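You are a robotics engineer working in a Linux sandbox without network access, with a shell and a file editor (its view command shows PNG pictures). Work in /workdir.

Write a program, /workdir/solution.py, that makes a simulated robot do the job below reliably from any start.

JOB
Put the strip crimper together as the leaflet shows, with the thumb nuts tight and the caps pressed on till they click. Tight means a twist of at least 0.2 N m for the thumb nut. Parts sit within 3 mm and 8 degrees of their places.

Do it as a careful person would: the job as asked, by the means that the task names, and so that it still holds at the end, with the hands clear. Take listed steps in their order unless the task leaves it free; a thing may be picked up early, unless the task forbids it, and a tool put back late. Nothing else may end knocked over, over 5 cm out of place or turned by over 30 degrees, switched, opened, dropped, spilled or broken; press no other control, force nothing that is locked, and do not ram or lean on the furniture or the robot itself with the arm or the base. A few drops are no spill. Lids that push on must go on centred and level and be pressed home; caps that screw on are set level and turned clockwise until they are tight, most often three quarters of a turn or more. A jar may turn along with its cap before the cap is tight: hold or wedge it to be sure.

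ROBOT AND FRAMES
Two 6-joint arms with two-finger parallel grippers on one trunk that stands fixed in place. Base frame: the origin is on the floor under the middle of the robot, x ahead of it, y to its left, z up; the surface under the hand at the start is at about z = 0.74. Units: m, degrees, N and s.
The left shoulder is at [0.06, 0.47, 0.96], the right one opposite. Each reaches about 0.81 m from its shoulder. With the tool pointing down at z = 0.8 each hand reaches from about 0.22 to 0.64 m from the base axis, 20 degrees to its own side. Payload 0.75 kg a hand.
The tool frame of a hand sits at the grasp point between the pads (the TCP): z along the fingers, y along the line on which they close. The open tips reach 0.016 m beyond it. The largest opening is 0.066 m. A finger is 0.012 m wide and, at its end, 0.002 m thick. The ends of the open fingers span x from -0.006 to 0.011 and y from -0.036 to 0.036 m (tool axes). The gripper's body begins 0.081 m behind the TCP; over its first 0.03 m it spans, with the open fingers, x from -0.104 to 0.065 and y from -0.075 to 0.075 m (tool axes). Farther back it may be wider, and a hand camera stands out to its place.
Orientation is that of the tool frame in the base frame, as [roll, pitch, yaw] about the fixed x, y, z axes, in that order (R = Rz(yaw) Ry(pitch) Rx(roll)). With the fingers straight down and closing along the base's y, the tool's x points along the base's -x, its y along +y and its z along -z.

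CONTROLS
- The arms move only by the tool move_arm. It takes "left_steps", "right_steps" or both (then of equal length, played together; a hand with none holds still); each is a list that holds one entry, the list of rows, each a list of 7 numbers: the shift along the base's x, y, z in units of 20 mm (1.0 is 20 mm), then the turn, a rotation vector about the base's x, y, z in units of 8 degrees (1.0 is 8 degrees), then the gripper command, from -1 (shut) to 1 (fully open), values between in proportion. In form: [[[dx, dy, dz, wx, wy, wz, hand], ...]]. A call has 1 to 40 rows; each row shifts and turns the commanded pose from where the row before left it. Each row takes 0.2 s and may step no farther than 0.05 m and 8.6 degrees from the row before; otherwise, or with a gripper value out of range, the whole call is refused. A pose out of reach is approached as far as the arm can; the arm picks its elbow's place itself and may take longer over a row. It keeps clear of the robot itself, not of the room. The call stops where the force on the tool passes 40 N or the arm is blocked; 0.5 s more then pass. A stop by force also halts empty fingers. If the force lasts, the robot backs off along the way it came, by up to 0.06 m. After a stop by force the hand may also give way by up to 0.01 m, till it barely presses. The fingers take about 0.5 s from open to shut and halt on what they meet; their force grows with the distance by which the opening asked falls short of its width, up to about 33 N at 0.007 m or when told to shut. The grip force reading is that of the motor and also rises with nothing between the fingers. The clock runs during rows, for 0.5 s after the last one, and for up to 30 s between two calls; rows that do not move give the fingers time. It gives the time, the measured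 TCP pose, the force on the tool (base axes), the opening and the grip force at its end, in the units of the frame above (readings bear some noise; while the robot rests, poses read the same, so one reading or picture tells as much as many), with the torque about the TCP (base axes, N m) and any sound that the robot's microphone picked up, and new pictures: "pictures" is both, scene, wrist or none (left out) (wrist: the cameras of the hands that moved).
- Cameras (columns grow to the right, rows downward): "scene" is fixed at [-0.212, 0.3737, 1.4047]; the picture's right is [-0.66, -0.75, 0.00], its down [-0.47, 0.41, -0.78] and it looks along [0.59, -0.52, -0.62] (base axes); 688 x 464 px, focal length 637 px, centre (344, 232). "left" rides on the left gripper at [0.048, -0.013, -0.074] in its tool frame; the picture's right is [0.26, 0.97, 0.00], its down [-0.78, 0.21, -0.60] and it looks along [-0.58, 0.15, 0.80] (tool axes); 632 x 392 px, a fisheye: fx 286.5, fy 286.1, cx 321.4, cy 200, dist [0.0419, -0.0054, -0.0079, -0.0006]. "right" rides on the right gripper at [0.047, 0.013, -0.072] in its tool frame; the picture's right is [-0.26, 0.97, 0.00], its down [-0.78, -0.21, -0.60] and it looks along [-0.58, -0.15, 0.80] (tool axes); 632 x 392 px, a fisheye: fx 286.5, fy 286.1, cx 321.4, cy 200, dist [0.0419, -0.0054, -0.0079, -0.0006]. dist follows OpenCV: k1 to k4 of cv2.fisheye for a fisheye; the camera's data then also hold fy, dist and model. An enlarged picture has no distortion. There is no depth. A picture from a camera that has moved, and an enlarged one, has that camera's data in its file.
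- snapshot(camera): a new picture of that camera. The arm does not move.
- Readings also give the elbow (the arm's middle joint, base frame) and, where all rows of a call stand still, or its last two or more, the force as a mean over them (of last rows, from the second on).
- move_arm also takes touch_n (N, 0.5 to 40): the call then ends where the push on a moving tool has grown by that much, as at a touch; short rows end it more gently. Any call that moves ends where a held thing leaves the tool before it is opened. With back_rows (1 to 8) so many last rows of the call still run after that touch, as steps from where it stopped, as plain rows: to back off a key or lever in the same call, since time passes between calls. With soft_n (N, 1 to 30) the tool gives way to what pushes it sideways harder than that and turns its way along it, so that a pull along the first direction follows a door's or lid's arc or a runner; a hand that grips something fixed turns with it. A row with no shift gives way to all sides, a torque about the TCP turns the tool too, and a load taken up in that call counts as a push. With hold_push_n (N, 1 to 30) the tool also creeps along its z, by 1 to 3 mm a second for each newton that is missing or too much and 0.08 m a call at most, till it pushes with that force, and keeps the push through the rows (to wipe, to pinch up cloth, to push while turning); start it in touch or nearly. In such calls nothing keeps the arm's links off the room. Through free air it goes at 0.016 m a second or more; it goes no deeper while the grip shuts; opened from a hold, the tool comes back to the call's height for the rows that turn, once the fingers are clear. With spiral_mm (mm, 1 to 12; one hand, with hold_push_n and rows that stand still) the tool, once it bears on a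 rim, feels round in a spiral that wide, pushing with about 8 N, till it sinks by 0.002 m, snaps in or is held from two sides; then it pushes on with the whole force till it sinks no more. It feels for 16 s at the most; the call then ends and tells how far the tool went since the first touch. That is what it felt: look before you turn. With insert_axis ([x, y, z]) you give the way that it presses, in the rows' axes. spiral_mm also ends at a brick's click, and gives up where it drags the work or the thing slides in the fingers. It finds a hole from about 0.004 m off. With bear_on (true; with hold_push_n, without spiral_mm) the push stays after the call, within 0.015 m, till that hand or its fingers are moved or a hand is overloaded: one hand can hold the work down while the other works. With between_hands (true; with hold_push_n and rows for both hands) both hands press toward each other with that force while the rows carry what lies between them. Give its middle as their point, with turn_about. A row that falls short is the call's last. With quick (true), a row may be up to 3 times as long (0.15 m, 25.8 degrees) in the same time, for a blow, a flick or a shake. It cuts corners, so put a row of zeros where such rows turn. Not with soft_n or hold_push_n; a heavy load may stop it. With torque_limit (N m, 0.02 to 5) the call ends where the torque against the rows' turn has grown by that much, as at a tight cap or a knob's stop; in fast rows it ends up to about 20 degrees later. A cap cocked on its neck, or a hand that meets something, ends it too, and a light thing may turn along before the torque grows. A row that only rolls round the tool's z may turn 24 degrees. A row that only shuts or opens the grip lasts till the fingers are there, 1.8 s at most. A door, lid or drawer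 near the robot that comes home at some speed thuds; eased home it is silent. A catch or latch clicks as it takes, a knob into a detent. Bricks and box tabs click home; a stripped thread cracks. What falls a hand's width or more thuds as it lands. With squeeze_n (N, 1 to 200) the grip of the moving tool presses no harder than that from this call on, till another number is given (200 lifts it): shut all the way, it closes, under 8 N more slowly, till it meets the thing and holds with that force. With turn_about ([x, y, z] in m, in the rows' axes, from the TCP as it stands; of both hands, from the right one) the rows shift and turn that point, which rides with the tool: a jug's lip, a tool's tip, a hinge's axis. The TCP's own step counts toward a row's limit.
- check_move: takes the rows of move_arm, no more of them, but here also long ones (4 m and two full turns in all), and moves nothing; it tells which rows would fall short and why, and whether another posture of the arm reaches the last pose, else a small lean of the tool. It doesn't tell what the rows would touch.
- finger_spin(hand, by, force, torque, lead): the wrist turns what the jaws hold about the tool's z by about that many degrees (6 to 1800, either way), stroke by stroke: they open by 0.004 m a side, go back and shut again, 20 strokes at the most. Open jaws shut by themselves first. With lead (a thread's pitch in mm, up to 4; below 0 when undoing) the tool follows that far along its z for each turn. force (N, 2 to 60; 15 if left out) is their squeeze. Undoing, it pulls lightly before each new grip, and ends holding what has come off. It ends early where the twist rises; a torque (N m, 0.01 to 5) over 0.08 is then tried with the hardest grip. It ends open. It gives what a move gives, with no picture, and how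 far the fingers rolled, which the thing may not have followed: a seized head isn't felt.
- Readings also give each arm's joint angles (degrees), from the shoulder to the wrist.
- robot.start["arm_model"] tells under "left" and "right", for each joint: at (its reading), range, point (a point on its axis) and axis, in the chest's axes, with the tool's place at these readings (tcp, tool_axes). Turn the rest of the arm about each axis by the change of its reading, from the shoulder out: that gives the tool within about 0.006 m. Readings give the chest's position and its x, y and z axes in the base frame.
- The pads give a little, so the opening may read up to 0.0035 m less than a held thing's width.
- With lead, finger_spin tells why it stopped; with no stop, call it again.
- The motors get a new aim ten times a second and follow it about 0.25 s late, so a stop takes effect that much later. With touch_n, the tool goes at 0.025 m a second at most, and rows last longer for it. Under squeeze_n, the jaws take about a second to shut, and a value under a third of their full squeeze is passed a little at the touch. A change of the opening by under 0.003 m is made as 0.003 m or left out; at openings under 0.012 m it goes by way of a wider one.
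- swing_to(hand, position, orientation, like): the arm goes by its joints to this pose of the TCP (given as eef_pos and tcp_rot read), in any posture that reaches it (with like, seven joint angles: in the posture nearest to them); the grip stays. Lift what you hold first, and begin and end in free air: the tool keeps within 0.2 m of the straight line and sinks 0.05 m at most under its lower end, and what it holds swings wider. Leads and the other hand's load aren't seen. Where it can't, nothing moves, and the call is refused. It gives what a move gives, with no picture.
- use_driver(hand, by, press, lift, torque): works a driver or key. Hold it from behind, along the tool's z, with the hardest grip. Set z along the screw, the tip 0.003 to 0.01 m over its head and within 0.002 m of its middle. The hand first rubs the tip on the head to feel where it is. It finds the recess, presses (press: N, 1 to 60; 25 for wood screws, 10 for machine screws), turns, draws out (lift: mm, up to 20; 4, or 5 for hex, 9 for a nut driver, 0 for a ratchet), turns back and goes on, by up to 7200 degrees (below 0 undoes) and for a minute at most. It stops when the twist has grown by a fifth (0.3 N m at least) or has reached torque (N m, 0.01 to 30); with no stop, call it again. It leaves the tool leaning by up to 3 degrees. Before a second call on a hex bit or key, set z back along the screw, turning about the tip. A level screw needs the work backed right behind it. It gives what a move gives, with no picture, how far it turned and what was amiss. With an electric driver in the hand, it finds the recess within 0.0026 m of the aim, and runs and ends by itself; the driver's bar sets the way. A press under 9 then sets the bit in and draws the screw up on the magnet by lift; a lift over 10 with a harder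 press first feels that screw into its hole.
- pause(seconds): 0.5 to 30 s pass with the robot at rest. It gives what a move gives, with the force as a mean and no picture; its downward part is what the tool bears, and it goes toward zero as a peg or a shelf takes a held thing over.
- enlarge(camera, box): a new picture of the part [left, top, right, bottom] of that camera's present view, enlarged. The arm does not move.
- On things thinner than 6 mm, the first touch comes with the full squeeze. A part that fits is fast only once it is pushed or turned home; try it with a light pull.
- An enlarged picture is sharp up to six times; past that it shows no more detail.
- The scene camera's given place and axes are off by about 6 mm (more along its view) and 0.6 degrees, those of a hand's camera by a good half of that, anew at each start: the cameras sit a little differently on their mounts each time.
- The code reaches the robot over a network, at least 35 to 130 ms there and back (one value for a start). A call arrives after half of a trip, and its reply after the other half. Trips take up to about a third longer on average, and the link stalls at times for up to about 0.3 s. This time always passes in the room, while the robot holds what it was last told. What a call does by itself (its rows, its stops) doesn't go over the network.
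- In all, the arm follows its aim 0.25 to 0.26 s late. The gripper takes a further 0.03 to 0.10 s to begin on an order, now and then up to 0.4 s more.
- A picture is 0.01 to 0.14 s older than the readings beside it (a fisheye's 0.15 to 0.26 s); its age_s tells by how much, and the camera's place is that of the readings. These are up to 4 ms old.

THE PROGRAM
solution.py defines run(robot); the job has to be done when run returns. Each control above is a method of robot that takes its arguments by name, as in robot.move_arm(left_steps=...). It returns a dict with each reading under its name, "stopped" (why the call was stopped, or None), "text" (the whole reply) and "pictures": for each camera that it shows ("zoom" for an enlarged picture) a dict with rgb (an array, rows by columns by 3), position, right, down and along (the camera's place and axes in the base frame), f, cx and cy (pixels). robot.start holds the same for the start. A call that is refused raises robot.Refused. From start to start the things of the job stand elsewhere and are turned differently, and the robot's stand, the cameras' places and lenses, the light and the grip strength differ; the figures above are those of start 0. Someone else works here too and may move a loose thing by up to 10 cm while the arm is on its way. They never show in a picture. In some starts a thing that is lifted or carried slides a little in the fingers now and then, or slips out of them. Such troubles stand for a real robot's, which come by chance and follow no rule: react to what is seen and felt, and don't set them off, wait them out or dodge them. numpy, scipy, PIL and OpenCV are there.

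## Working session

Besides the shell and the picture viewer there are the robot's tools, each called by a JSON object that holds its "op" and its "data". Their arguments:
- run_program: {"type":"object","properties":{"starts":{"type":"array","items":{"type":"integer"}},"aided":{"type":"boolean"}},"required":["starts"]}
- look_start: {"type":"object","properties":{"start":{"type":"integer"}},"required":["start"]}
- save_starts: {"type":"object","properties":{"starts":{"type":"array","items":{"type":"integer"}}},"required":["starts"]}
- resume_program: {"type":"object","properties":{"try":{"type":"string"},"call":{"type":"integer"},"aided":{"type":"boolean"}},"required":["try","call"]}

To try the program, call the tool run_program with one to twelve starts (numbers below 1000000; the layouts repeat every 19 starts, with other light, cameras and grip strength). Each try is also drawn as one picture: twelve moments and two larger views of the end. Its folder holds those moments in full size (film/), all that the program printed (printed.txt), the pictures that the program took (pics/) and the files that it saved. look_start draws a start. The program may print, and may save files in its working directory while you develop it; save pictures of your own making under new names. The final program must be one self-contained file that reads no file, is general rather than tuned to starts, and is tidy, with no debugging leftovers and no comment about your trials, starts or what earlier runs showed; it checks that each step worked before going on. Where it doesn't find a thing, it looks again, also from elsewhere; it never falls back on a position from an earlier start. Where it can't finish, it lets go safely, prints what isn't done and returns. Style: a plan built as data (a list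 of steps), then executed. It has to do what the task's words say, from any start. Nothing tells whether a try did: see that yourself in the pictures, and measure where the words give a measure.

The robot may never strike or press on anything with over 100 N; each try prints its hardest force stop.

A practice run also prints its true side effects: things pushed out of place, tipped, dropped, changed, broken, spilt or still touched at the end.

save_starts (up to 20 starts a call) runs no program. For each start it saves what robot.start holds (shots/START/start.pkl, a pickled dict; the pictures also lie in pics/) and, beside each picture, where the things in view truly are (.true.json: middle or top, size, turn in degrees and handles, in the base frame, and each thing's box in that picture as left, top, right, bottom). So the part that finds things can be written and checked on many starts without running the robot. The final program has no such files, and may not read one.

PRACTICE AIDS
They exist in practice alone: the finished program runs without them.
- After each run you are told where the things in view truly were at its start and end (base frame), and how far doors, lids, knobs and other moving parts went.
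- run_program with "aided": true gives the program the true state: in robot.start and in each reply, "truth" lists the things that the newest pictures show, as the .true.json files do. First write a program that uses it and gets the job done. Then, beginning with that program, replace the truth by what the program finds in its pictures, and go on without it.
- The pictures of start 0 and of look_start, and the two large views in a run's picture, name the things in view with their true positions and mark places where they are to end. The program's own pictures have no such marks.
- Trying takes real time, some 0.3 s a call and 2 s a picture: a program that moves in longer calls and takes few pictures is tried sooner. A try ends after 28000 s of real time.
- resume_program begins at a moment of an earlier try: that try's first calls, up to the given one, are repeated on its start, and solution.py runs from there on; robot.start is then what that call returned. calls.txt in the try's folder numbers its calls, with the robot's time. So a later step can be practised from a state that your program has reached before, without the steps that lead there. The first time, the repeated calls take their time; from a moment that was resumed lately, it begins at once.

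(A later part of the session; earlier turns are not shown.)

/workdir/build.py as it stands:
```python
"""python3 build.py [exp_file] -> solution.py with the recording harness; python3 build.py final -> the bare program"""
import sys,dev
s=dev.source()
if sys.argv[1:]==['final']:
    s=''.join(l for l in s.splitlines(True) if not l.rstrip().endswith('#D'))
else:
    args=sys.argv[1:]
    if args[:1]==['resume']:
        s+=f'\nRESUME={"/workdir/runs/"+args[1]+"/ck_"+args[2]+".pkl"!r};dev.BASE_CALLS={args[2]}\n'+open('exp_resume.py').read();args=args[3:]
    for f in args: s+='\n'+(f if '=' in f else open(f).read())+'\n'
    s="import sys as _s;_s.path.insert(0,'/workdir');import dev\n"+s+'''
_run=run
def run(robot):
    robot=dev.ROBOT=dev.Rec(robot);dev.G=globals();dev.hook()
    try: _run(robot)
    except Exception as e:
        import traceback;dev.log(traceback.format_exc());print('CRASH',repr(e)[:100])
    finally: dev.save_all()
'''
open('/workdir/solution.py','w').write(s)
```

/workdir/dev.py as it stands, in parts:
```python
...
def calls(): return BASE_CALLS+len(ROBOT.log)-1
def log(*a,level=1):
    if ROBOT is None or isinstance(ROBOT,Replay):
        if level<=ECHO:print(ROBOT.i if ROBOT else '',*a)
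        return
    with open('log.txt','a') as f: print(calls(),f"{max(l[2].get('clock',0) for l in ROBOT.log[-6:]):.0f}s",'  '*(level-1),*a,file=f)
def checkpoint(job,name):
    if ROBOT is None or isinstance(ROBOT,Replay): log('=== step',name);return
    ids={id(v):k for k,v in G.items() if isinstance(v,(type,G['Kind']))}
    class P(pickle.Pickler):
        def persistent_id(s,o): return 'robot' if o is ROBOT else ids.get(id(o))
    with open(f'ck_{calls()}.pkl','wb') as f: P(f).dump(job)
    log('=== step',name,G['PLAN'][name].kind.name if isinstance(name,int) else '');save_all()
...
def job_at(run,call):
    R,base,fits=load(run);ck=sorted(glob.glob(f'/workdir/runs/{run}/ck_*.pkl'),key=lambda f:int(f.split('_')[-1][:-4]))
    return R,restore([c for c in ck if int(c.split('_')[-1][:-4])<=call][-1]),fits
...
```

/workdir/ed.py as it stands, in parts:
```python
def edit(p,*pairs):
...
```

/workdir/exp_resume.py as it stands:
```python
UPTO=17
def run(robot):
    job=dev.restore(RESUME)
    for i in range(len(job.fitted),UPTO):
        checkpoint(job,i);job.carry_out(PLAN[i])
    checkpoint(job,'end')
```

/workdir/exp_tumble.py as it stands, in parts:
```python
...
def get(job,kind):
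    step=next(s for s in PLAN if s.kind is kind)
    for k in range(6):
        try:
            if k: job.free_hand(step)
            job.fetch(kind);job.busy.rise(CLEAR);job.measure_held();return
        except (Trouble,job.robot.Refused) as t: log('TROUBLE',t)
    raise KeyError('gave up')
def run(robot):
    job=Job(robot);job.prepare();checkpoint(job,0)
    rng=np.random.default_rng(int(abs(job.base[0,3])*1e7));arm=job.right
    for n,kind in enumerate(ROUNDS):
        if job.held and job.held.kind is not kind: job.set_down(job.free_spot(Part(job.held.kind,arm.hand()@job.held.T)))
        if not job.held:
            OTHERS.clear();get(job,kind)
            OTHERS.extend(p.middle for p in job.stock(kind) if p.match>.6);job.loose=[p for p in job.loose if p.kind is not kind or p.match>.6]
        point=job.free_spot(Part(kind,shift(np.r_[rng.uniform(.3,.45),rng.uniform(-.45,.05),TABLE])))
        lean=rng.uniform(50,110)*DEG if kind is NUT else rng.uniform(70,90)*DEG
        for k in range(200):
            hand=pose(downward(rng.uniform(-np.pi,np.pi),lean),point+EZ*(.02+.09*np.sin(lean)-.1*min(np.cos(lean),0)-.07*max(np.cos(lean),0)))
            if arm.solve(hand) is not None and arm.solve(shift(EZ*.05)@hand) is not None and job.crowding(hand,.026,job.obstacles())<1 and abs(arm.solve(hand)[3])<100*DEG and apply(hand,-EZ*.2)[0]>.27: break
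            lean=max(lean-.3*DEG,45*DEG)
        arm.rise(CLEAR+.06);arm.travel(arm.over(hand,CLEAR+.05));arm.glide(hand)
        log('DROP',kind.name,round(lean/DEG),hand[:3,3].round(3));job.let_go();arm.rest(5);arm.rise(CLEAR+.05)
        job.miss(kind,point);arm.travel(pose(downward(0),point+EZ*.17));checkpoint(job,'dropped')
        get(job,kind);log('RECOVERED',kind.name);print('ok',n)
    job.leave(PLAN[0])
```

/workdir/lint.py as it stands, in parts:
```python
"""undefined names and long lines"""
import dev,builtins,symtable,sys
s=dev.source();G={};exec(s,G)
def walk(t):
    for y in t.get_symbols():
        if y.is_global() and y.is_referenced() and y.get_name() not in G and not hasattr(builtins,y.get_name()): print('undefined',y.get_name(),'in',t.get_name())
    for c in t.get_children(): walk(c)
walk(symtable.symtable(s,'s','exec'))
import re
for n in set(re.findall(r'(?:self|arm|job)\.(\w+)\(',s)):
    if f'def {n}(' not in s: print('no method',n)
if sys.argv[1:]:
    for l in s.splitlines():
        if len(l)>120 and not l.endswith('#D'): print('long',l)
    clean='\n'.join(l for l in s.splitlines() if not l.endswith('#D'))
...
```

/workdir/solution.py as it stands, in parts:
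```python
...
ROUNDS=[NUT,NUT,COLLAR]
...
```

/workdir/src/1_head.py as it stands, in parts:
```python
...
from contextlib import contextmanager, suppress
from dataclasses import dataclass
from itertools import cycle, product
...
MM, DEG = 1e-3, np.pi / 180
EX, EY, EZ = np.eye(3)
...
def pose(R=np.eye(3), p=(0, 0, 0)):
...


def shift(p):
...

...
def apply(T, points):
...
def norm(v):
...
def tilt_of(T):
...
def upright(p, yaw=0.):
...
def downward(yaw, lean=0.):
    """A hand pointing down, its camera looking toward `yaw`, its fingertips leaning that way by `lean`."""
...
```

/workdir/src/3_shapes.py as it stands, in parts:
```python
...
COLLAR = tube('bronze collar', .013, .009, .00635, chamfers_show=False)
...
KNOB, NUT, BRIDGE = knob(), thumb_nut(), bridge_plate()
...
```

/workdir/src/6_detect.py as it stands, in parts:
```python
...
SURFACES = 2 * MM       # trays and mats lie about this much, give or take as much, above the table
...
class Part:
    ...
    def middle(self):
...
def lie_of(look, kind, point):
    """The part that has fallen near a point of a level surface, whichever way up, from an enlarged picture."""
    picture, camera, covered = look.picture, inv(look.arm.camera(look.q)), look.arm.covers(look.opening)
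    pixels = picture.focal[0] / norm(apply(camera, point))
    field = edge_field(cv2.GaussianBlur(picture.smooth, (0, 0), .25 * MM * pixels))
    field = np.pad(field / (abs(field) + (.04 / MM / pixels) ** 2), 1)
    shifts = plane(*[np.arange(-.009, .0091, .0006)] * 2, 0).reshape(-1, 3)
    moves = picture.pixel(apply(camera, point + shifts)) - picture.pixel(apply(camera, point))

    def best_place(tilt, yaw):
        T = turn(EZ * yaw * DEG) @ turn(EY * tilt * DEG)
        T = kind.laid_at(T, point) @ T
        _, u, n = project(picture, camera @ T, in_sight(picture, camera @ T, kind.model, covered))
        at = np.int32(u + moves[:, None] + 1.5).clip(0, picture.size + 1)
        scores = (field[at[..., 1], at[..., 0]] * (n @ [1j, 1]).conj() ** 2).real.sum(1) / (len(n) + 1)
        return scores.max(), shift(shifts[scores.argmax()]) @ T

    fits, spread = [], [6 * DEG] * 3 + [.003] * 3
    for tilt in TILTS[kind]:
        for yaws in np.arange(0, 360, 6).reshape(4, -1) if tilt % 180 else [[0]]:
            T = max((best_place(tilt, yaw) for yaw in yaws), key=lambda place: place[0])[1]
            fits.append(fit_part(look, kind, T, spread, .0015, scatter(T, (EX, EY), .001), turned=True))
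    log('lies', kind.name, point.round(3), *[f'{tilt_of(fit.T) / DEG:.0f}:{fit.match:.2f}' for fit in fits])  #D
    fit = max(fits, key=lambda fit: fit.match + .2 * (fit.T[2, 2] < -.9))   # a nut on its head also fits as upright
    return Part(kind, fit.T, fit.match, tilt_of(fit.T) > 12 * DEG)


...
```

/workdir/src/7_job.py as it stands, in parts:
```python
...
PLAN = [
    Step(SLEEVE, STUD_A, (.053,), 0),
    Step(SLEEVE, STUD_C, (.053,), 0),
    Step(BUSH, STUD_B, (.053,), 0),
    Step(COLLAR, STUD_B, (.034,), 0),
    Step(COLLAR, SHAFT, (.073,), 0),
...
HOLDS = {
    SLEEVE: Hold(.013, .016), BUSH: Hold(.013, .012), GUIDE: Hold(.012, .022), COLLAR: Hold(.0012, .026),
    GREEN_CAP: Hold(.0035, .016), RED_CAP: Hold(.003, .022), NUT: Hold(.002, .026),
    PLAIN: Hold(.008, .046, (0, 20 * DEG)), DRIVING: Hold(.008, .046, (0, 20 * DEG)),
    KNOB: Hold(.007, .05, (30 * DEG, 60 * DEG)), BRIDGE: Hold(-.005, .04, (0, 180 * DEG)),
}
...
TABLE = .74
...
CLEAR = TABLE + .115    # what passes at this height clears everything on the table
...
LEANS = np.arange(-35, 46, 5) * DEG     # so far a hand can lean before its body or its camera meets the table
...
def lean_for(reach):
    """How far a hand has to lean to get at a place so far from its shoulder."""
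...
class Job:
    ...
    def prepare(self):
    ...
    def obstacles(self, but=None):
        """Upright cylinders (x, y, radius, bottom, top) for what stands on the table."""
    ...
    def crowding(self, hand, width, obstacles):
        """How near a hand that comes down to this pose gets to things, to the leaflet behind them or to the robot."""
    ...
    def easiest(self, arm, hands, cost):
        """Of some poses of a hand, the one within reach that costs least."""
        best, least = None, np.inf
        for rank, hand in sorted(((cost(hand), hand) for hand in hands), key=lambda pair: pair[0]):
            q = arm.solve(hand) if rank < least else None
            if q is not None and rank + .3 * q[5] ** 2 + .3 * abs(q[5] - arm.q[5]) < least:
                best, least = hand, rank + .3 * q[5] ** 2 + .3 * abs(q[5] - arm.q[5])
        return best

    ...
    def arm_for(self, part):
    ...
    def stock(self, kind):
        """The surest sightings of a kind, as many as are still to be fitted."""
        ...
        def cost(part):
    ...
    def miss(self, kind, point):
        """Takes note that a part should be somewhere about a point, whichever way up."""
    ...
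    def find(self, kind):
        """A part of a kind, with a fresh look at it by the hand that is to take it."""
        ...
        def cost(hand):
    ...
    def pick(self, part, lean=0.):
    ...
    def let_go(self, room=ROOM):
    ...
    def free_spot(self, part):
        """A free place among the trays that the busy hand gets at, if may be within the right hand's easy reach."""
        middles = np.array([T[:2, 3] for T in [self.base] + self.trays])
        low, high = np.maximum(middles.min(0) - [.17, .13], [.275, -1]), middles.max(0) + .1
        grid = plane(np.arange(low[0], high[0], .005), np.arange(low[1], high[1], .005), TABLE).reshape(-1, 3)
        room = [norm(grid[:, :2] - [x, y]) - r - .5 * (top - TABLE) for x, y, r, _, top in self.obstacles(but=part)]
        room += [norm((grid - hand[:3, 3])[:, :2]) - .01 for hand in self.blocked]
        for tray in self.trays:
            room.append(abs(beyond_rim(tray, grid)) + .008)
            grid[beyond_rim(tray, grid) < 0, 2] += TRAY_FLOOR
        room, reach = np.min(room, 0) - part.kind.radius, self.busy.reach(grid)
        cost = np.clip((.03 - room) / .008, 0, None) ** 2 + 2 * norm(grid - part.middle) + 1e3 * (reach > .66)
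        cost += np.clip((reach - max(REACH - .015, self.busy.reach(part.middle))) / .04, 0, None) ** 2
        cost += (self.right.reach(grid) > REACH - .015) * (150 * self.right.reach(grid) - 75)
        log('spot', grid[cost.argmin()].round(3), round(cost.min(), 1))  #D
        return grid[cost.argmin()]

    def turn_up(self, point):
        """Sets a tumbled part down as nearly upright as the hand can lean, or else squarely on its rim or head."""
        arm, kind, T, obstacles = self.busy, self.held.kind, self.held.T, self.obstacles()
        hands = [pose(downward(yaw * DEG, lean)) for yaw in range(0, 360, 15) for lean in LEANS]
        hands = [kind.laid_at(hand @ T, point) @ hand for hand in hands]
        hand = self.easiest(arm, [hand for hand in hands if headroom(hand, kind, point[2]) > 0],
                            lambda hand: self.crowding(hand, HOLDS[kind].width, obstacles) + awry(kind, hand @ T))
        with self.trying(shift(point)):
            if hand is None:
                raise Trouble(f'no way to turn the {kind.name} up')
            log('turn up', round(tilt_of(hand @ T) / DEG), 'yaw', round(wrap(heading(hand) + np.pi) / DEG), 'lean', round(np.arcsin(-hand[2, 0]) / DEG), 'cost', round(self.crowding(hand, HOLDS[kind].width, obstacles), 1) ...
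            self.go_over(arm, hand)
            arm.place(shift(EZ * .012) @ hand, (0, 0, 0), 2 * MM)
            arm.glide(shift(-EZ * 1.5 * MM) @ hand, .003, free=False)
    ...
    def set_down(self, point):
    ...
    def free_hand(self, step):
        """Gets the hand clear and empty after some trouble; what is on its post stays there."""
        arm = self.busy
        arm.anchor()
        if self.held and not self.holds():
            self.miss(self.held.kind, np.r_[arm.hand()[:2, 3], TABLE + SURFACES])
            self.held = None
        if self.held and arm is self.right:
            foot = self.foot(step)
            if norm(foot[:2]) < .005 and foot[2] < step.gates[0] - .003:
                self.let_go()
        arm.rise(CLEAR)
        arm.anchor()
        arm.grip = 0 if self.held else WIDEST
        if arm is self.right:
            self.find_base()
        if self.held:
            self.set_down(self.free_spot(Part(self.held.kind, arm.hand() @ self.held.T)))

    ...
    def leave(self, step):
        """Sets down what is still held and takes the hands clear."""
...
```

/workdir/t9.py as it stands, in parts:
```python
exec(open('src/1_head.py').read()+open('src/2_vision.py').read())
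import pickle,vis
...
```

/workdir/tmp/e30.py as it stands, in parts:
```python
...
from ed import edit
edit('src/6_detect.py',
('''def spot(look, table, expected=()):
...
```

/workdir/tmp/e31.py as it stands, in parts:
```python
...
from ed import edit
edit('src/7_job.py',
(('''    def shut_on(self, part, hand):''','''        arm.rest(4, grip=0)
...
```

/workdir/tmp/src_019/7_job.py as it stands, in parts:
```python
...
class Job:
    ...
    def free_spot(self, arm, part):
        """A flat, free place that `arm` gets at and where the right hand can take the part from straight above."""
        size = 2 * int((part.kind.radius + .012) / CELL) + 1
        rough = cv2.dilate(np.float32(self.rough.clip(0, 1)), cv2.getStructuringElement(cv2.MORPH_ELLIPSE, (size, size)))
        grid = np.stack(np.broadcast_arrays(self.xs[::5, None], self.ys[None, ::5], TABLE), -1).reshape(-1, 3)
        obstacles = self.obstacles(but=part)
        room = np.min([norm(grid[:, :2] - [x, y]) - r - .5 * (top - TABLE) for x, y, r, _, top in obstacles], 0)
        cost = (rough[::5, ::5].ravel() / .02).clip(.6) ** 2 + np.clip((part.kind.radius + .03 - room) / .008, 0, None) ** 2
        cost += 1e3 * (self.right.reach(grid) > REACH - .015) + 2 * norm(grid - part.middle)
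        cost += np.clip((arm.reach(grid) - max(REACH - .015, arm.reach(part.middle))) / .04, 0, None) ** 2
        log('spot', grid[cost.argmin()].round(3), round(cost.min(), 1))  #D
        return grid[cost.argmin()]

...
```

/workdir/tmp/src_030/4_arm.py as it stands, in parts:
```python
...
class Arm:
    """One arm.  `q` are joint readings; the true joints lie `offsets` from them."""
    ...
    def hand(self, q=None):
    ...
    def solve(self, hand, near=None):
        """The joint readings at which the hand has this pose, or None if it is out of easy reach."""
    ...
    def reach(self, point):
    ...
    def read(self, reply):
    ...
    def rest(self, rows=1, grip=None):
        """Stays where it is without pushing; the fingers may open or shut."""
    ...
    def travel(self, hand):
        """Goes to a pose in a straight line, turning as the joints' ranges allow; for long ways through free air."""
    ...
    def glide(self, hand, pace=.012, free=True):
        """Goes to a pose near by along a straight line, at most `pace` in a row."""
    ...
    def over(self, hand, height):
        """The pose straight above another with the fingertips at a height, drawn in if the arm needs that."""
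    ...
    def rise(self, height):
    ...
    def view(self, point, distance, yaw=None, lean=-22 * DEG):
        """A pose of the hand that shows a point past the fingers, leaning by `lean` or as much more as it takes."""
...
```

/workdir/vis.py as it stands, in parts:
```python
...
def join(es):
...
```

```bash
cd /workdir; cat > tl.sh <<'E'
#!/bin/bash
sed -n '/DROP/,$p' runs/$1/log.txt | grep -E "DROP|grasp|close|shut|turn up|laid|TROUBLE|RECOV|heard|lies|gone" | python3 -c "
import sys,re
for l in sys.stdin:
    l=l.rstrip()
    if ' lies ' in l:
        v=re.findall(r'(\d+):([\d.]+)',l);b=max(v,key=lambda a:float(a[1])+.2*(int(a[0])>150))
        if float(b[1])<.7: continue
        l=l[:l.index(']')+1]+' '+':'.join(b)
    print(l[:${W:-125}])
"
E
chmod +x tl.sh; ./tl.sh 032_start0; echo; ./tl.sh 032_start307 | grep -v gone; echo; ./tl.sh 032_start5 | grep -vE "gone|close|lies" | head -50
```

```text
87 134s  DROP thumb nut 105 [ 0.305 -0.157  0.872]
89 136s  heard thud 0.0375
95 148s  lies thumb nut [ 0.296 -0.144  0.741] 0:1.00
95 148s  grasp thumb nut right yaw 54 lean 0  cost 0.0
98 156s  close 1 [0.1 0.2 0.2]
101 161s  shut [-0.2  0.3  0.4] opening 0.0248 33.4
104 164s  RECOVERED thumb nut
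107 172s  DROP thumb nut 79 [ 0.375 -0.157  0.835]
109 174s  heard thud 0.037
115 186s  lies thumb nut [ 0.391 -0.191  0.738] 180:1.00
115 186s  gone thumb nut [ 0.375 -0.157  0.747]
118 192s  lies thumb nut [ 0.564 -0.049  0.742] 0:1.00
119 192s  lies thumb nut [ 0.391 -0.191  0.739] 180:1.00
119 192s  gone thumb nut [ 0.375 -0.157  0.747]
122 203s  lies thumb nut [ 0.39  -0.191  0.742] 180:1.00
122 203s  grasp thumb nut right yaw 120 lean -35 tumbled cost 7.8
125 217s  close 0.88 [0.1 0.7 0.1]
131 225s  shut [-0.1  0.7 -0.3] opening 0.0246 33.2
132 226s  turn up 178 yaw 90 lean -30 cost 0.0
136 235s  laid [-0.4  0.3  2. ] [-5.4 -7.   7.8]
142 242s  lies thumb nut [ 0.373 -0.156  0.742] 180:1.00
142 242s  grasp thumb nut right yaw 85 lean -35 tumbled cost 7.1
145 255s  close 0.77 [ 0.7 -0.4 -3.1]
151 263s  shut [ 1.5 -0.1  0.2] opening 0.0246 33.0
152 264s  turn up 98 yaw -15 lean 45 cost 0.0
156 276s  laid [1.2 1.8 0.6] [-4.3 -9.1  9.8]
162 284s  lies thumb nut [ 0.372 -0.153  0.742] 90:0.98
162 284s  grasp thumb nut right yaw -18 lean -20 tumbled cost 2.4
165 295s  close 0.97 [-0.4  0.2 -0.1]
170 302s  shut [-0.4  0.5  0.1] opening 0.0246 33.2
171 303s  turn up 25 yaw -15 lean 45 cost 0.0
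175 313s  laid [0.9 1.2 2.4] [-5.7 -8.2 11.9]
181 321s  lies thumb nut [ 0.368 -0.156  0.741] 0:1.00
181 321s  grasp thumb nut right yaw 44 lean 0  cost 0.0
184 330s  close 1 [ 0.1  0.4 -0. ]
188 335s  shut [-0.1 -0.3  0.4] opening 0.0246 33.4
191 338s  RECOVERED thumb nut
200 350s  grasp bronze collar right yaw 5 lean 0  cost 0.0
203 354s  close 1.0 [1.  0.8 0.3]
206 358s  shut [-0.7 -1.2 -0.6] opening 0.0246 32.6
212 369s  DROP bronze collar 78 [ 0.31  -0.177  0.834]
214 372s  heard thud 0.0367
220 384s  lies thumb nut [ 0.37  -0.157  0.742] 0:1.00
221 384s  lies thumb nut [ 0.32  -0.203  0.742] 1:1.00
222 384s  lies bronze collar [ 0.321 -0.203  0.741] 0:0.96
223 384s  lies bronze collar [ 0.31  -0.069  0.743] 1:0.94
223 384s  gone bronze collar [ 0.31  -0.177  0.744]
226 395s  lies thumb nut [ 0.37  -0.157  0.742] 0:1.00
227 395s  lies thumb nut [ 0.319 -0.204  0.742] 0:0.86
228 395s  lies bronze collar [ 0.321 -0.203  0.741] 0:0.97
229 395s  lies bronze collar [ 0.311 -0.068  0.742] 1:0.90
229 395s  gone bronze collar [ 0.31  -0.177  0.744]
232 406s  lies thumb nut [ 0.37  -0.157  0.741] 0:1.00
233 406s  lies bronze collar [ 0.321 -0.203  0.741] 1:0.98
233 406s  grasp bronze collar right yaw 85 lean 0  cost 0.0
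236 415s  close 0.97 [-0.2  0.5  0.2]
239 419s  shut [-1.1 -0.7  0.5] opening 0.0243 32.8
242 422s  RECOVERED bronze collar

98 156s  DROP thumb nut 95 [ 0.375 -0.356  0.858]
100 158s  heard thud 0.0374
106 168s  lies thumb nut [ 0.406 -0.355  0.741] 0:1.00
109 174s  lies thumb nut [ 0.405 -0.356  0.743] 0:1.00
112 181s  lies thumb nut [ 0.407 -0.355  0.741] 0:1.00
112 181s  grasp thumb nut right yaw 15 lean 0  cost 0.0
115 189s  close 1 [ 0.  -0.7  0. ]
122 198s  shut [0.2 0.1 0.2] opening 0.0246 33.3
125 201s  RECOVERED thumb nut
128 213s  DROP thumb nut 58 [ 0.335 -0.137  0.799]
136 227s  lies thumb nut [ 0.322 -0.132  0.742] 0:1.00
139 233s  lies thumb nut [ 0.322 -0.132  0.74 ] 0:1.00
140 233s  lies thumb nut [0.432 0.112 0.742] 179:0.86
140 233s  grasp thumb nut right yaw 47 lean 0  cost 0.0
143 245s  close 1 [ 1.2 -0.5 -1.3]
146 250s  shut [0.1 0.1 0.2] opening 0.0246 33.3
149 253s  RECOVERED thumb nut
158 265s  grasp bronze collar right yaw 5 lean 0  cost 0.0
161 269s  close 1.0 [-1.  -0.5  1.9]
164 273s  shut [ 0.6 -0.6  0.2] opening 0.0246 33.2
170 285s  DROP bronze collar 77 [ 0.315 -0.262  0.832]
178 297s  lies bronze collar [ 0.308 -0.221  0.741] 0:0.96
181 300s  lies thumb nut [ 0.326 -0.136  0.742] 0:1.00
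183 300s  lies bronze collar [ 0.308 -0.221  0.741] 0:0.89
184 300s  lies bronze collar [ 0.419 -0.058  0.741] 0:0.86
188 311s  lies thumb nut [ 0.321 -0.13   0.74 ] 0:1.00
189 311s  lies bronze collar [ 0.308 -0.221  0.74 ] 1:0.99
190 311s  grasp bronze collar right yaw 45 lean 0  cost 0.0
193 321s  close 0.94 [ 0.3 -0.9 -0.4]
197 326s  shut [ 0.  -0.5 -0. ] opening 0.0242 32.3
200 329s  RECOVERED bronze collar
205 333s  lies thumb nut [ 0.32  -0.131  0.742] 0:0.92

82 134s  DROP thumb nut 96 [ 0.45  -0.355  0.86 ]
84 136s  heard thud 0.0374
103 172s  grasp thumb nut right yaw -5 lean 19 tumbled cost 7.9
110 188s  shut [-1.3  0.1  0.2] opening 0.0243 32.9
111 190s  turn up 90 yaw 0 lean 20 cost 0.0
115 197s  laid [-0.1 -0.3 -1.3] [1.4 0.7 4.6]
121 204s  grasp thumb nut right yaw -1 lean 20 tumbled cost 3.9
131 223s  shut [ 1.  -0.1  0.3] opening 0.0245 32.5
132 224s  turn up 90 yaw 0 lean 20 cost 0.0
136 232s  laid [ 2.7  0.6 -1. ] [-2.8 -1.5  3.3]
142 238s  grasp thumb nut right yaw 0 lean 25 tumbled cost 3.8
150 255s  shut [-0.7  0.7 -0.4] opening 0.0246 32.9
151 256s  turn up 90 yaw 0 lean 25 cost 0.0
155 264s  laid [ 0.9  0.8 -0.7] [2.  1.3 3.9]
161 270s  grasp thumb nut right yaw -1 lean 25 tumbled cost 3.9
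167 286s  shut [ 0.2 -1.  -0.3] opening 0.0248 33.1
168 288s  turn up 90 yaw 15 lean 25 cost 0.1
172 296s  laid [-0.4 -0.7 -1.1] [-6.7 -5.4  5.5]
178 302s  grasp thumb nut right yaw 16 lean 25 tumbled cost 3.9
184 317s  shut [-0.4 -0.5  0.1] opening 0.0246 33.2
185 318s  turn up 89 yaw 15 lean 25 cost 0.2
189 326s  laid [ 0.   0.3 -1.1] [-5.2 -4.4  3.1]
195 332s  grasp thumb nut right yaw 17 lean 25 tumbled cost 4.2
201 347s  shut [-0.5  0.5 -0.1] opening 0.0246 32.9
202 349s  turn up 90 yaw 15 lean 25 cost 0.2
206 356s  laid [ 2.8  0.4 -0.1] [-2.  -1.8  3.1]
212 363s  grasp thumb nut right yaw 17 lean 30 tumbled cost 3.9
219 379s  shut [-0.5  0.8 -0.4] opening 0.0248 32.7
220 380s  turn up 89 yaw 0 lean 30 cost 0.0
224 388s  laid [ 1.   0.8 -1.1] [1.5 1.2 3.8]
226 390s  TROUBLE the thumb nut stays out of reach
235 404s  grasp thumb nut right yaw 0 lean 25 tumbled cost 3.8
241 420s  shut [-1.  -0.4 -0.4] opening 0.0246 32.9
242 421s  turn up 90 yaw 0 lean 25 cost 0.0
246 429s  laid [ 0.3  0.6 -0.9] [-5.3 -5.4  4.5]
252 436s  grasp thumb nut right yaw -1 lean 25 tumbled cost 4.0
259 452s  shut [ 0.4  0.9 -0.2] opening 0.0246 32.9
260 454s  turn up 90 yaw 15 lean 25 cost 0.1
264 461s  laid [ 0.1 -0.4 -1.4] [-6.2 -6.5  4.9]
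270 468s  grasp thumb nut right yaw 18 lean 25 tumbled cost 4.3
276 483s  shut [-0.5 -0.3  0.2] opening 0.0245 32.6
277 485s  turn up 90 yaw 15 lean 25 cost 0.2
281 492s  laid [-0.3 -0.5 -1.1] [-7.4 -6.1  6.5]
287 499s  grasp thumb nut right yaw 16 lean 30 tumbled cost 3.8
293 514s  shut [ 0.2 -0.5  0.7] opening 0.0245 33.4
294 516s  turn up 90 yaw 0 lean 30 cost 0.0
298 524s  laid [ 0.8  0.  -1.9] [-4.1 -4.2  3.5]
304 530s  grasp thumb nut right yaw 0 lean 20 tumbled cost 4.0
310 546s  shut [ 1.  -0.6  0.3] opening 0.0245 32.8
311 547s  turn up 90 yaw 0 lean 20 cost 0.0
```

```bash
cd /workdir && ./tl.sh 032_start9 | grep -vE "gone|close|lies|heard" | cut -c1-100 | head -70; python3 tmp/chk24.py 032_start307:140,139,181,188 032_start0:115,142,162
```

```text
81 133s  DROP thumb nut 82 [ 0.29  -0.296  0.84 ]
95 160s  grasp thumb nut right yaw 73 lean 0 tumbled cost 8.7
101 177s  shut [-0.1  0.5  0.5] opening 0.0246 27.0
102 178s  turn up 180 yaw 60 lean 0 cost 0.0
107 188s  laid [ 1.2  0.6 -0.2] [-5.1 -4.4 13.1]
113 194s  grasp thumb nut right yaw -130 lean -35 tumbled cost 7.1
113 194s  TROUBLE the right hand cannot reach [ 0.29 -0.3   0.86]
121 216s  grasp thumb nut right yaw -110 lean -35 tumbled cost 7.1
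127 235s  shut [ 0.8  0.2 -0.2] opening 0.0246 27.4
128 237s  turn up 180 yaw -105 lean -35 cost 0.0
132 245s  laid [1.7 0.4 0. ] [-5.3 -4.7 11.1]
138 254s  grasp thumb nut right yaw -105 lean -35 tumbled cost 7.1
145 275s  shut [-0.2  0.3  0.4] opening 0.0246 26.6
146 276s  turn up 179 yaw -90 lean -35 cost 0.0
150 284s  laid [ 1.4  1.  -0.2] [-5.8 -6.  10.8]
156 293s  grasp thumb nut right yaw 60 lean -35 tumbled cost 7.1
162 309s  shut [-0.4 -0.3 -0.5] opening 0.0249 26.3
163 310s  turn up 180 yaw 60 lean -35 cost 0.0
167 318s  laid [ 0.7 -0.3  0.3] [-7.  -8.3  8.4]
173 324s  grasp thumb nut right yaw 60 lean -35 tumbled cost 7.1
179 340s  shut [-0.2  0.1 -0.2] opening 0.0249 27.3
180 341s  turn up 180 yaw 60 lean -35 cost 0.0
184 349s  laid [-0.3 -0.4  0. ] [-5.8 -7.3  7. ]
190 355s  grasp thumb nut right yaw 60 lean -35 tumbled cost 7.1
196 371s  shut [ 0.2 -0.1 -0.7] opening 0.0249 27.3
197 372s  turn up 180 yaw 60 lean -35 cost 0.0
201 380s  laid [-0.4  0.8  0.2] [-6.4 -7.3  9.1]
207 386s  grasp thumb nut right yaw 60 lean -35 tumbled cost 7.1
213 402s  shut [-0.5  0.2  0. ] opening 0.0249 27.0
214 403s  turn up 180 yaw 60 lean -35 cost 0.0
218 411s  laid [0.1 0.9 0.3] [-8.2 -9.6 10.6]
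224 417s  grasp thumb nut right yaw 60 lean -35 tumbled cost 7.1
233 436s  shut [-0.1 -0.2  0.7] opening 0.0249 27.3
234 437s  turn up 180 yaw 60 lean -35 cost 0.0
238 445s  laid [-0.2  0.1  0. ] [-5.2 -7.   9. ]
240 448s  TROUBLE the thumb nut stays out of reach
249 462s  grasp thumb nut right yaw 60 lean -35 tumbled cost 7.1
255 478s  shut [ 0.2 -0.2  0.2] opening 0.0249 26.8
256 479s  turn up 180 yaw 60 lean -35 cost 0.0
260 487s  laid [0.5 0.7 0.2] [-6.7 -8.2 10.2]
266 493s  grasp thumb nut right yaw 60 lean -35 tumbled cost 7.1
272 509s  shut [0.1 0.7 0.4] opening 0.0249 27.2
273 510s  turn up 180 yaw 60 lean -35 cost 0.0
277 518s  laid [0.2 0.3 0.9] [-4.8 -6.6  5.8]
283 524s  grasp thumb nut right yaw 59 lean -35 tumbled cost 7.1
289 540s  shut [-0.1  0.2 -0.4] opening 0.0246 27.2
290 542s  turn up 180 yaw 60 lean -35 cost 0.0
294 550s  laid [0.4 0.7 0.1] [0.6 1.9 6.5]
300 555s  grasp thumb nut right yaw 60 lean -35 tumbled cost 7.1
306 571s  shut [ 0.1 -0.3 -0.6] opening 0.0246 27.0
307 573s  turn up 180 yaw 60 lean -35 cost 0.0
311 581s  laid [ 0.4 -0.3 -0.1] [1.  0.7 5.8]
317 586s  grasp thumb nut right yaw 60 lean -35 tumbled cost 7.1
323 602s  shut [ 0.5  0.1 -0.3] opening 0.0246 27.3
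324 604s  turn up 180 yaw 60 lean -35 cost 0.0
328 612s  laid [-0.2 -0.3 -0. ] [-7.4 -9.3  8.8]
334 618s  grasp thumb nut right yaw 60 lean -35 tumbled cost 7.1
340 634s  shut [-0.5  0.4  0.6] opening 0.0246 26.9
341 636s  turn up 180 yaw 60 lean -35 cost 0.0
345 644s  laid [-0.5 -0.7 -0. ] [-8.4 -9.9  9.2]
351 650s  grasp thumb nut right yaw 60 lean -35 tumbled cost 7.1
358 667s  shut [-0.6  0.1  0.2] opening 0.0246 27.1
359 668s  turn up 180 yaw 60 lean -35 cost 0.0
363 676s  laid [0.2 0.2 0.1] [-3.8 -5.3  7.3]
365 679s  TROUBLE the thumb nut stays out of reach
374 693s  grasp thumb nut right yaw 60 lean -35 tumbled cost 7.1
380 709s  shut [-0.3 -0.3  0.5] opening 0.0246 26.8
381 710s  turn up 180 yaw 60 lean -35 cost 0.0
385 718s  laid [ 0.6  0.9 -0.2] [-6.6 -7.5  8.6]
391 724s  grasp thumb nut right yaw 60 lean -35 tumbled cost 7.1
032_start307 139 0 lies thumb nut [ 0.322 -0.132  0.74 ] 0:1.00 35:0.40 38:0.53 34:0.61 32:0.51 95:0.34 88:0.52 87:0.43 88:0.48 179:0.46
032_start307 140 0 lies thumb nut [0.432 0.112 0.742] 0:1.00 34:0.49 37:0.50 31:0.51 35:0.58 89:0.60 92:0.57 94:0.66 90:0.51 179:0.85
032_start307 181 0 lies thumb nut [ 0.326 -0.136  0.742] 0:1.00 33:0.36 37:0.50 36:0.59 39:0.61 92:0.56 89:0.37 87:0.63 89:0.56 179:0.55
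032_start307 188 0 lies thumb nut [ 0.321 -0.13   0.74 ] 0:1.00 30:0.47 39:0.57 38:0.67 36:0.60 91:0.41 89:0.59 90:0.52 90:0.60 180:0.55
032_start0 115 0 lies thumb nut [ 0.391 -0.191  0.738] 0:1.00 34:0.53 33:0.62 34:0.50 36:0.50 89:0.38 89:0.37 91:0.41 87:0.39 180:1.00
032_start0 142 0 lies thumb nut [ 0.373 -0.156  0.742] 0:1.00 34:0.51 30:0.53 32:0.56 36:0.48 89:0.42 91:0.37 91:0.50 89:0.67 180:1.00
032_start0 162 0 lies thumb nut [ 0.372 -0.153  0.742] 4:0.40 39:0.34 33:0.37 35:0.32 39:0.42 90:0.52 88:0.55 93:0.42 90:0.96 177:0.38
```

View /workdir/tmp/m.png

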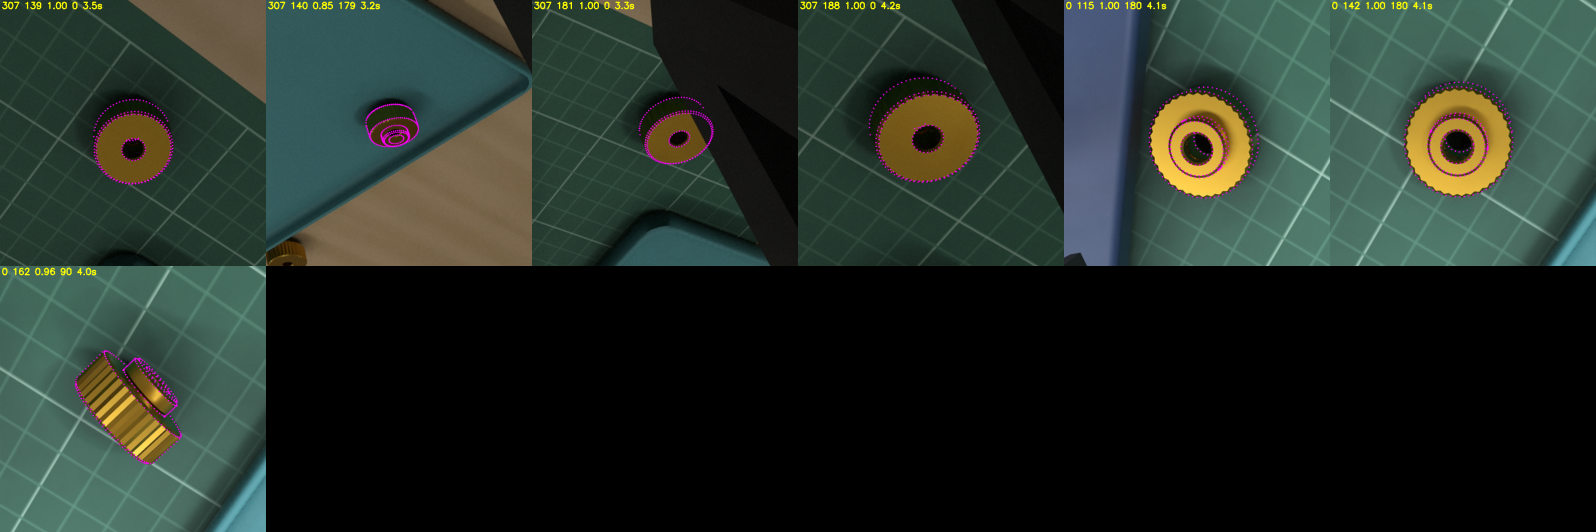

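```bash
cd /workdir && python3 - <<'E'
from ed import edit
edit('src/6_detect.py',("fit.match + .2 * (fit.T[2, 2] < -.9))","fit.match + .1 * (fit.T[2, 2] < -.9))"))
edit('src/7_job.py',
("""            if q is not None and rank + .3 * q[5] ** 2 + .3 * abs(q[5] - arm.q[5]) < least:
                best, least = hand, rank + .3 * q[5] ** 2 + .3 * abs(q[5] - arm.q[5])
""","""            rank = np.inf if q is None else rank + .3 * q[5] ** 2 + .3 * abs(q[5] - arm.q[5])
            if rank < least and arm.solve(arm.over(hand, CLEAR)) is not None:
                best, least = hand, rank
"""),
("""        room = [norm(grid[:, :2] - [x, y]) - r - .5 * (top - TABLE) for x, y, r, _, top in self.obstacles(but=part)]
""","""        obstacles = self.obstacles(but=part)
        room = [norm(grid[:, :2] - [x, y]) - r - .5 * (top - TABLE) for x, y, r, _, top in obstacles]
"""),
("""        log('spot', grid[cost.argmin()].round(3), round(cost.min(), 1))  #D
        return grid[cost.argmin()]
""","""        log('spot', grid[cost.argmin()].round(3), round(cost.min(), 1))  #D
        left = cost + 100 * (room < .015)
        while part.tumbled and left.min() < 100:
            point = grid[left.argmin()]
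            if all(self.may_lean(point, lean, HOLDS[part.kind].width, obstacles) for lean in LEANS[[-1, 0]]):
                log('roomy', point.round(3), round(left.min(), 1))  #D
                return point
            left[norm(grid - point) < .02] = np.inf
        return grid[cost.argmin()]

    def may_lean(self, point, lean, width, obstacles):
        \"\"\"Whether the busy hand has reach and room to lean by an angle at a point, some way round.\"\"\"
        hands = (pose(downward(yaw * DEG, lean), point + EZ * .005) for yaw in range(0, 360, 15))
        hands = [hand for hand in hands if self.crowding(hand, width, obstacles) < 1]
        return self.easiest(self.busy, hands, lambda hand: 0) is not None
"""),
("""if may be within the right hand's easy reach.\"\"\"""","""if may be within the right hand's easy reach.

        A tumbled part also needs room for the hand to lean both ways.
        \"\"\""""),
("self.set_down(self.free_spot(Part(self.held.kind, arm.hand() @ self.held.T)))","self.set_down(self.free_spot(replace(self.held, T=arm.hand() @ self.held.T)))"))
edit('src/1_head.py',("from dataclasses import dataclass","from dataclasses import dataclass, replace"))
E
cat > tmp/chk25.py <<'E'
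"""roomy spots offline: chk25.py RUN:call"""
import sys;sys.path.insert(0,'/workdir')
import dev,numpy as np,time
for a in sys.argv[1:]:
    name,c=a.split(':');R,job,fits=dev.job_at(name,int(c));G=dev.G;globals().update(G);dev.ECHO=0
    for p in job.loose+job.fitted: p.__dict__.setdefault('tumbled',False)
    out=[]
    for xy in (.4,.05),(.35,-.45),(.45,.25):
        part=Part(NUT,upright([*xy,.742]),tumbled=True);job.busy=job.arm_for(part);t=time.time();p=job.free_spot(part)
        ok=all(job.may_lean(p,l,.026,job.obstacles()) for l in LEANS[[0,-1]])
        out.append(f'{job.busy.side[0]} {p[:2].round(3)} {ok} {time.time()-t:.1f}s')
    print(name,len(job.fitted),*out,sep=' | ')
E
python3 tmp/chk25.py 032_start5:80 032_start9:80 030_start40{0,1,2,3,4,5,7,8}:220 030_start40{0,1,2,3,4,5,7,8}:620
```

```text
032_start5 | 0 | l [0.295 0.   ] True 0.2s | r [ 0.35  -0.595] True 0.3s | l [0.29  0.015] True 0.2s
032_start9 | 0 | l [ 0.275 -0.091] True 0.1s | r [ 0.405 -0.551] True 0.3s | l [ 0.275 -0.091] True 0.1s
030_start400 | 2 | l [ 0.28  -0.029] True 0.3s | r [ 0.35  -0.404] True 0.3s | l [ 0.28  -0.029] True 0.4s
030_start401 | 2 | l [0.34 0.  ] True 0.3s | r [ 0.325 -0.45 ] True 0.3s | l [0.33  0.005] True 0.3s
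030_start402 | 4 | l [0.325 0.008] True 0.2s | r [ 0.325 -0.447] True 0.2s | l [0.315 0.013] True 0.2s
030_start403 | 4 | l [0.295 0.084] True 0.2s | r [ 0.35  -0.446] True 0.2s | l [0.295 0.084] True 0.2s
030_start404 | 4 | l [0.29  0.004] True 0.2s | r [ 0.35  -0.596] True 0.5s | l [0.29  0.004] True 0.2s
030_start405 | 3 | l [0.275 0.028] True 0.2s | r [ 0.38  -0.377] True 0.3s | l [0.275 0.028] True 0.2s
030_start407 | 4 | l [ 0.34  -0.002] True 0.2s | r [ 0.34  -0.452] True 0.4s | l [0.325 0.008] True 0.2s
030_start408 | 4 | l [0.335 0.002] True 0.2s | r [ 0.345 -0.453] True 0.4s | l [0.33  0.007] True 0.2s
030_start400 | 11 | l [ 0.275 -0.014] True 0.2s | r [ 0.345 -0.464] True 0.3s | l [ 0.275 -0.009] True 0.3s
030_start401 | 11 | l [ 0.341 -0.001] True 0.3s | r [ 0.326 -0.451] True 0.2s | l [0.326 0.009] True 0.3s
030_start402 | 12 | l [0.32  0.008] True 0.2s | r [ 0.325 -0.452] True 0.3s | l [0.31  0.018] True 0.2s
030_start403 | 12 | l [0.305 0.019] True 0.3s | r [ 0.35  -0.451] True 0.3s | l [0.305 0.019] True 0.3s
030_start404 | 12 | l [ 0.34  -0.001] True 0.2s | r [ 0.35  -0.451] True 0.3s | l [0.325 0.009] True 0.2s
030_start405 | 11 | l [0.34  0.066] True 0.3s | r [ 0.35  -0.449] True 0.3s | l [0.34  0.066] True 0.3s
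030_start407 | 12 | l [ 0.34  -0.003] True 0.2s | r [ 0.35  -0.448] True 0.3s | l [0.335 0.002] True 0.2s
030_start408 | 12 | l [ 0.34  -0.003] True 0.2s | r [ 0.35  -0.448] True 0.3s | l [0.335 0.002] True 0.2s
```

```bash
cd /workdir
python3 - <<'E'
s=open('exp_tumble.py').read()
s=s[:s.index('def run(robot)')]+'''
_send=Arm.send;LIMIT=[1e9]
def send(self,*a,**k):
    if dev.calls()>LIMIT[0]: raise KeyError('too long')
    return _send(self,*a,**k)
Arm.send=send;_awry=awry;TARGET=[None]
def awry(kind,T): return _awry(kind,T) if TARGET[0] is None else abs(tilt_of(T)/DEG-TARGET[0])/5
def drop(job,kind,point,rng):
    arm=job.busy;lean=rng.uniform(65,110)*DEG
    for k in range(300):
        hand=pose(downward(rng.uniform(-np.pi,np.pi),lean),point+EZ*(.02+.09*np.sin(lean)-.1*min(np.cos(lean),0)-.07*max(np.cos(lean),0)))
        if arm.solve(hand) is not None and arm.solve(shift(EZ*.05)@hand) is not None and job.crowding(hand,.026,job.obstacles())<1 and abs(arm.solve(hand)[3])<100*DEG and apply(hand,-EZ*.2)[0]>.27: break
        lean=max(lean-.2*DEG,45*DEG)
    arm.rise(CLEAR+.06);arm.travel(arm.over(hand,CLEAR+.05));arm.glide(hand)
    log('DROP',kind.name,round(lean/DEG),hand[:3,3].round(3));job.let_go();arm.rest(5);arm.rise(CLEAR+.05)
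    job.miss(kind,point);arm.travel(arm.view(point,.3))
def run(robot):
    job=Job(robot);job.prepare();checkpoint(job,0)
    rng=np.random.default_rng(int(abs(job.base[0,3])*1e7))
    for n,how in enumerate(ROUNDS):
        kind=COLLAR if how=='C' else NUT;LIMIT[0]=dev.calls()+170
        if job.held and how!='R': job.set_down(job.free_spot(Part(job.held.kind,job.busy.hand()@job.held.T)))
        if how!='R':
            OTHERS.clear();part=job.find(kind)
            OTHERS.extend(p.middle for p in job.stock(kind) if p.match>.6 and p is not part);job.loose=[p for p in job.loose if p.kind is not kind or p.match>.6]
        if how=='L':
            job.pick(part,lean_for(job.busy.reach(part.middle)));drop(job,kind,np.r_[part.middle[:2],TABLE+SURFACES],rng)
        if how=='R':
            drop(job,kind,job.free_spot(Part(kind,shift(np.r_[rng.uniform(.3,.45),rng.uniform(-.45,.05),TABLE]))),rng)
        if how=='C':
            TARGET[0]=90;part.tumbled=True;point=job.free_spot(part);job.pick(part);log('DROP laid');job.set_down(point);TARGET[0]=None
        checkpoint(job,'dropped')
        get(job,kind);log('RECOVERED',kind.name);print('ok',n)
        if how!='R' and n+1<len(ROUNDS) and ROUNDS[n+1]!='R': job.missed.clear()
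    job.leave(PLAN[0])
'''
open('exp_tumble.py','w').write(s)
E
python3 build.py "ROUNDS='LRC'" exp_tumble.py && python3 lint.py
```

```text
undefined kind in top
```

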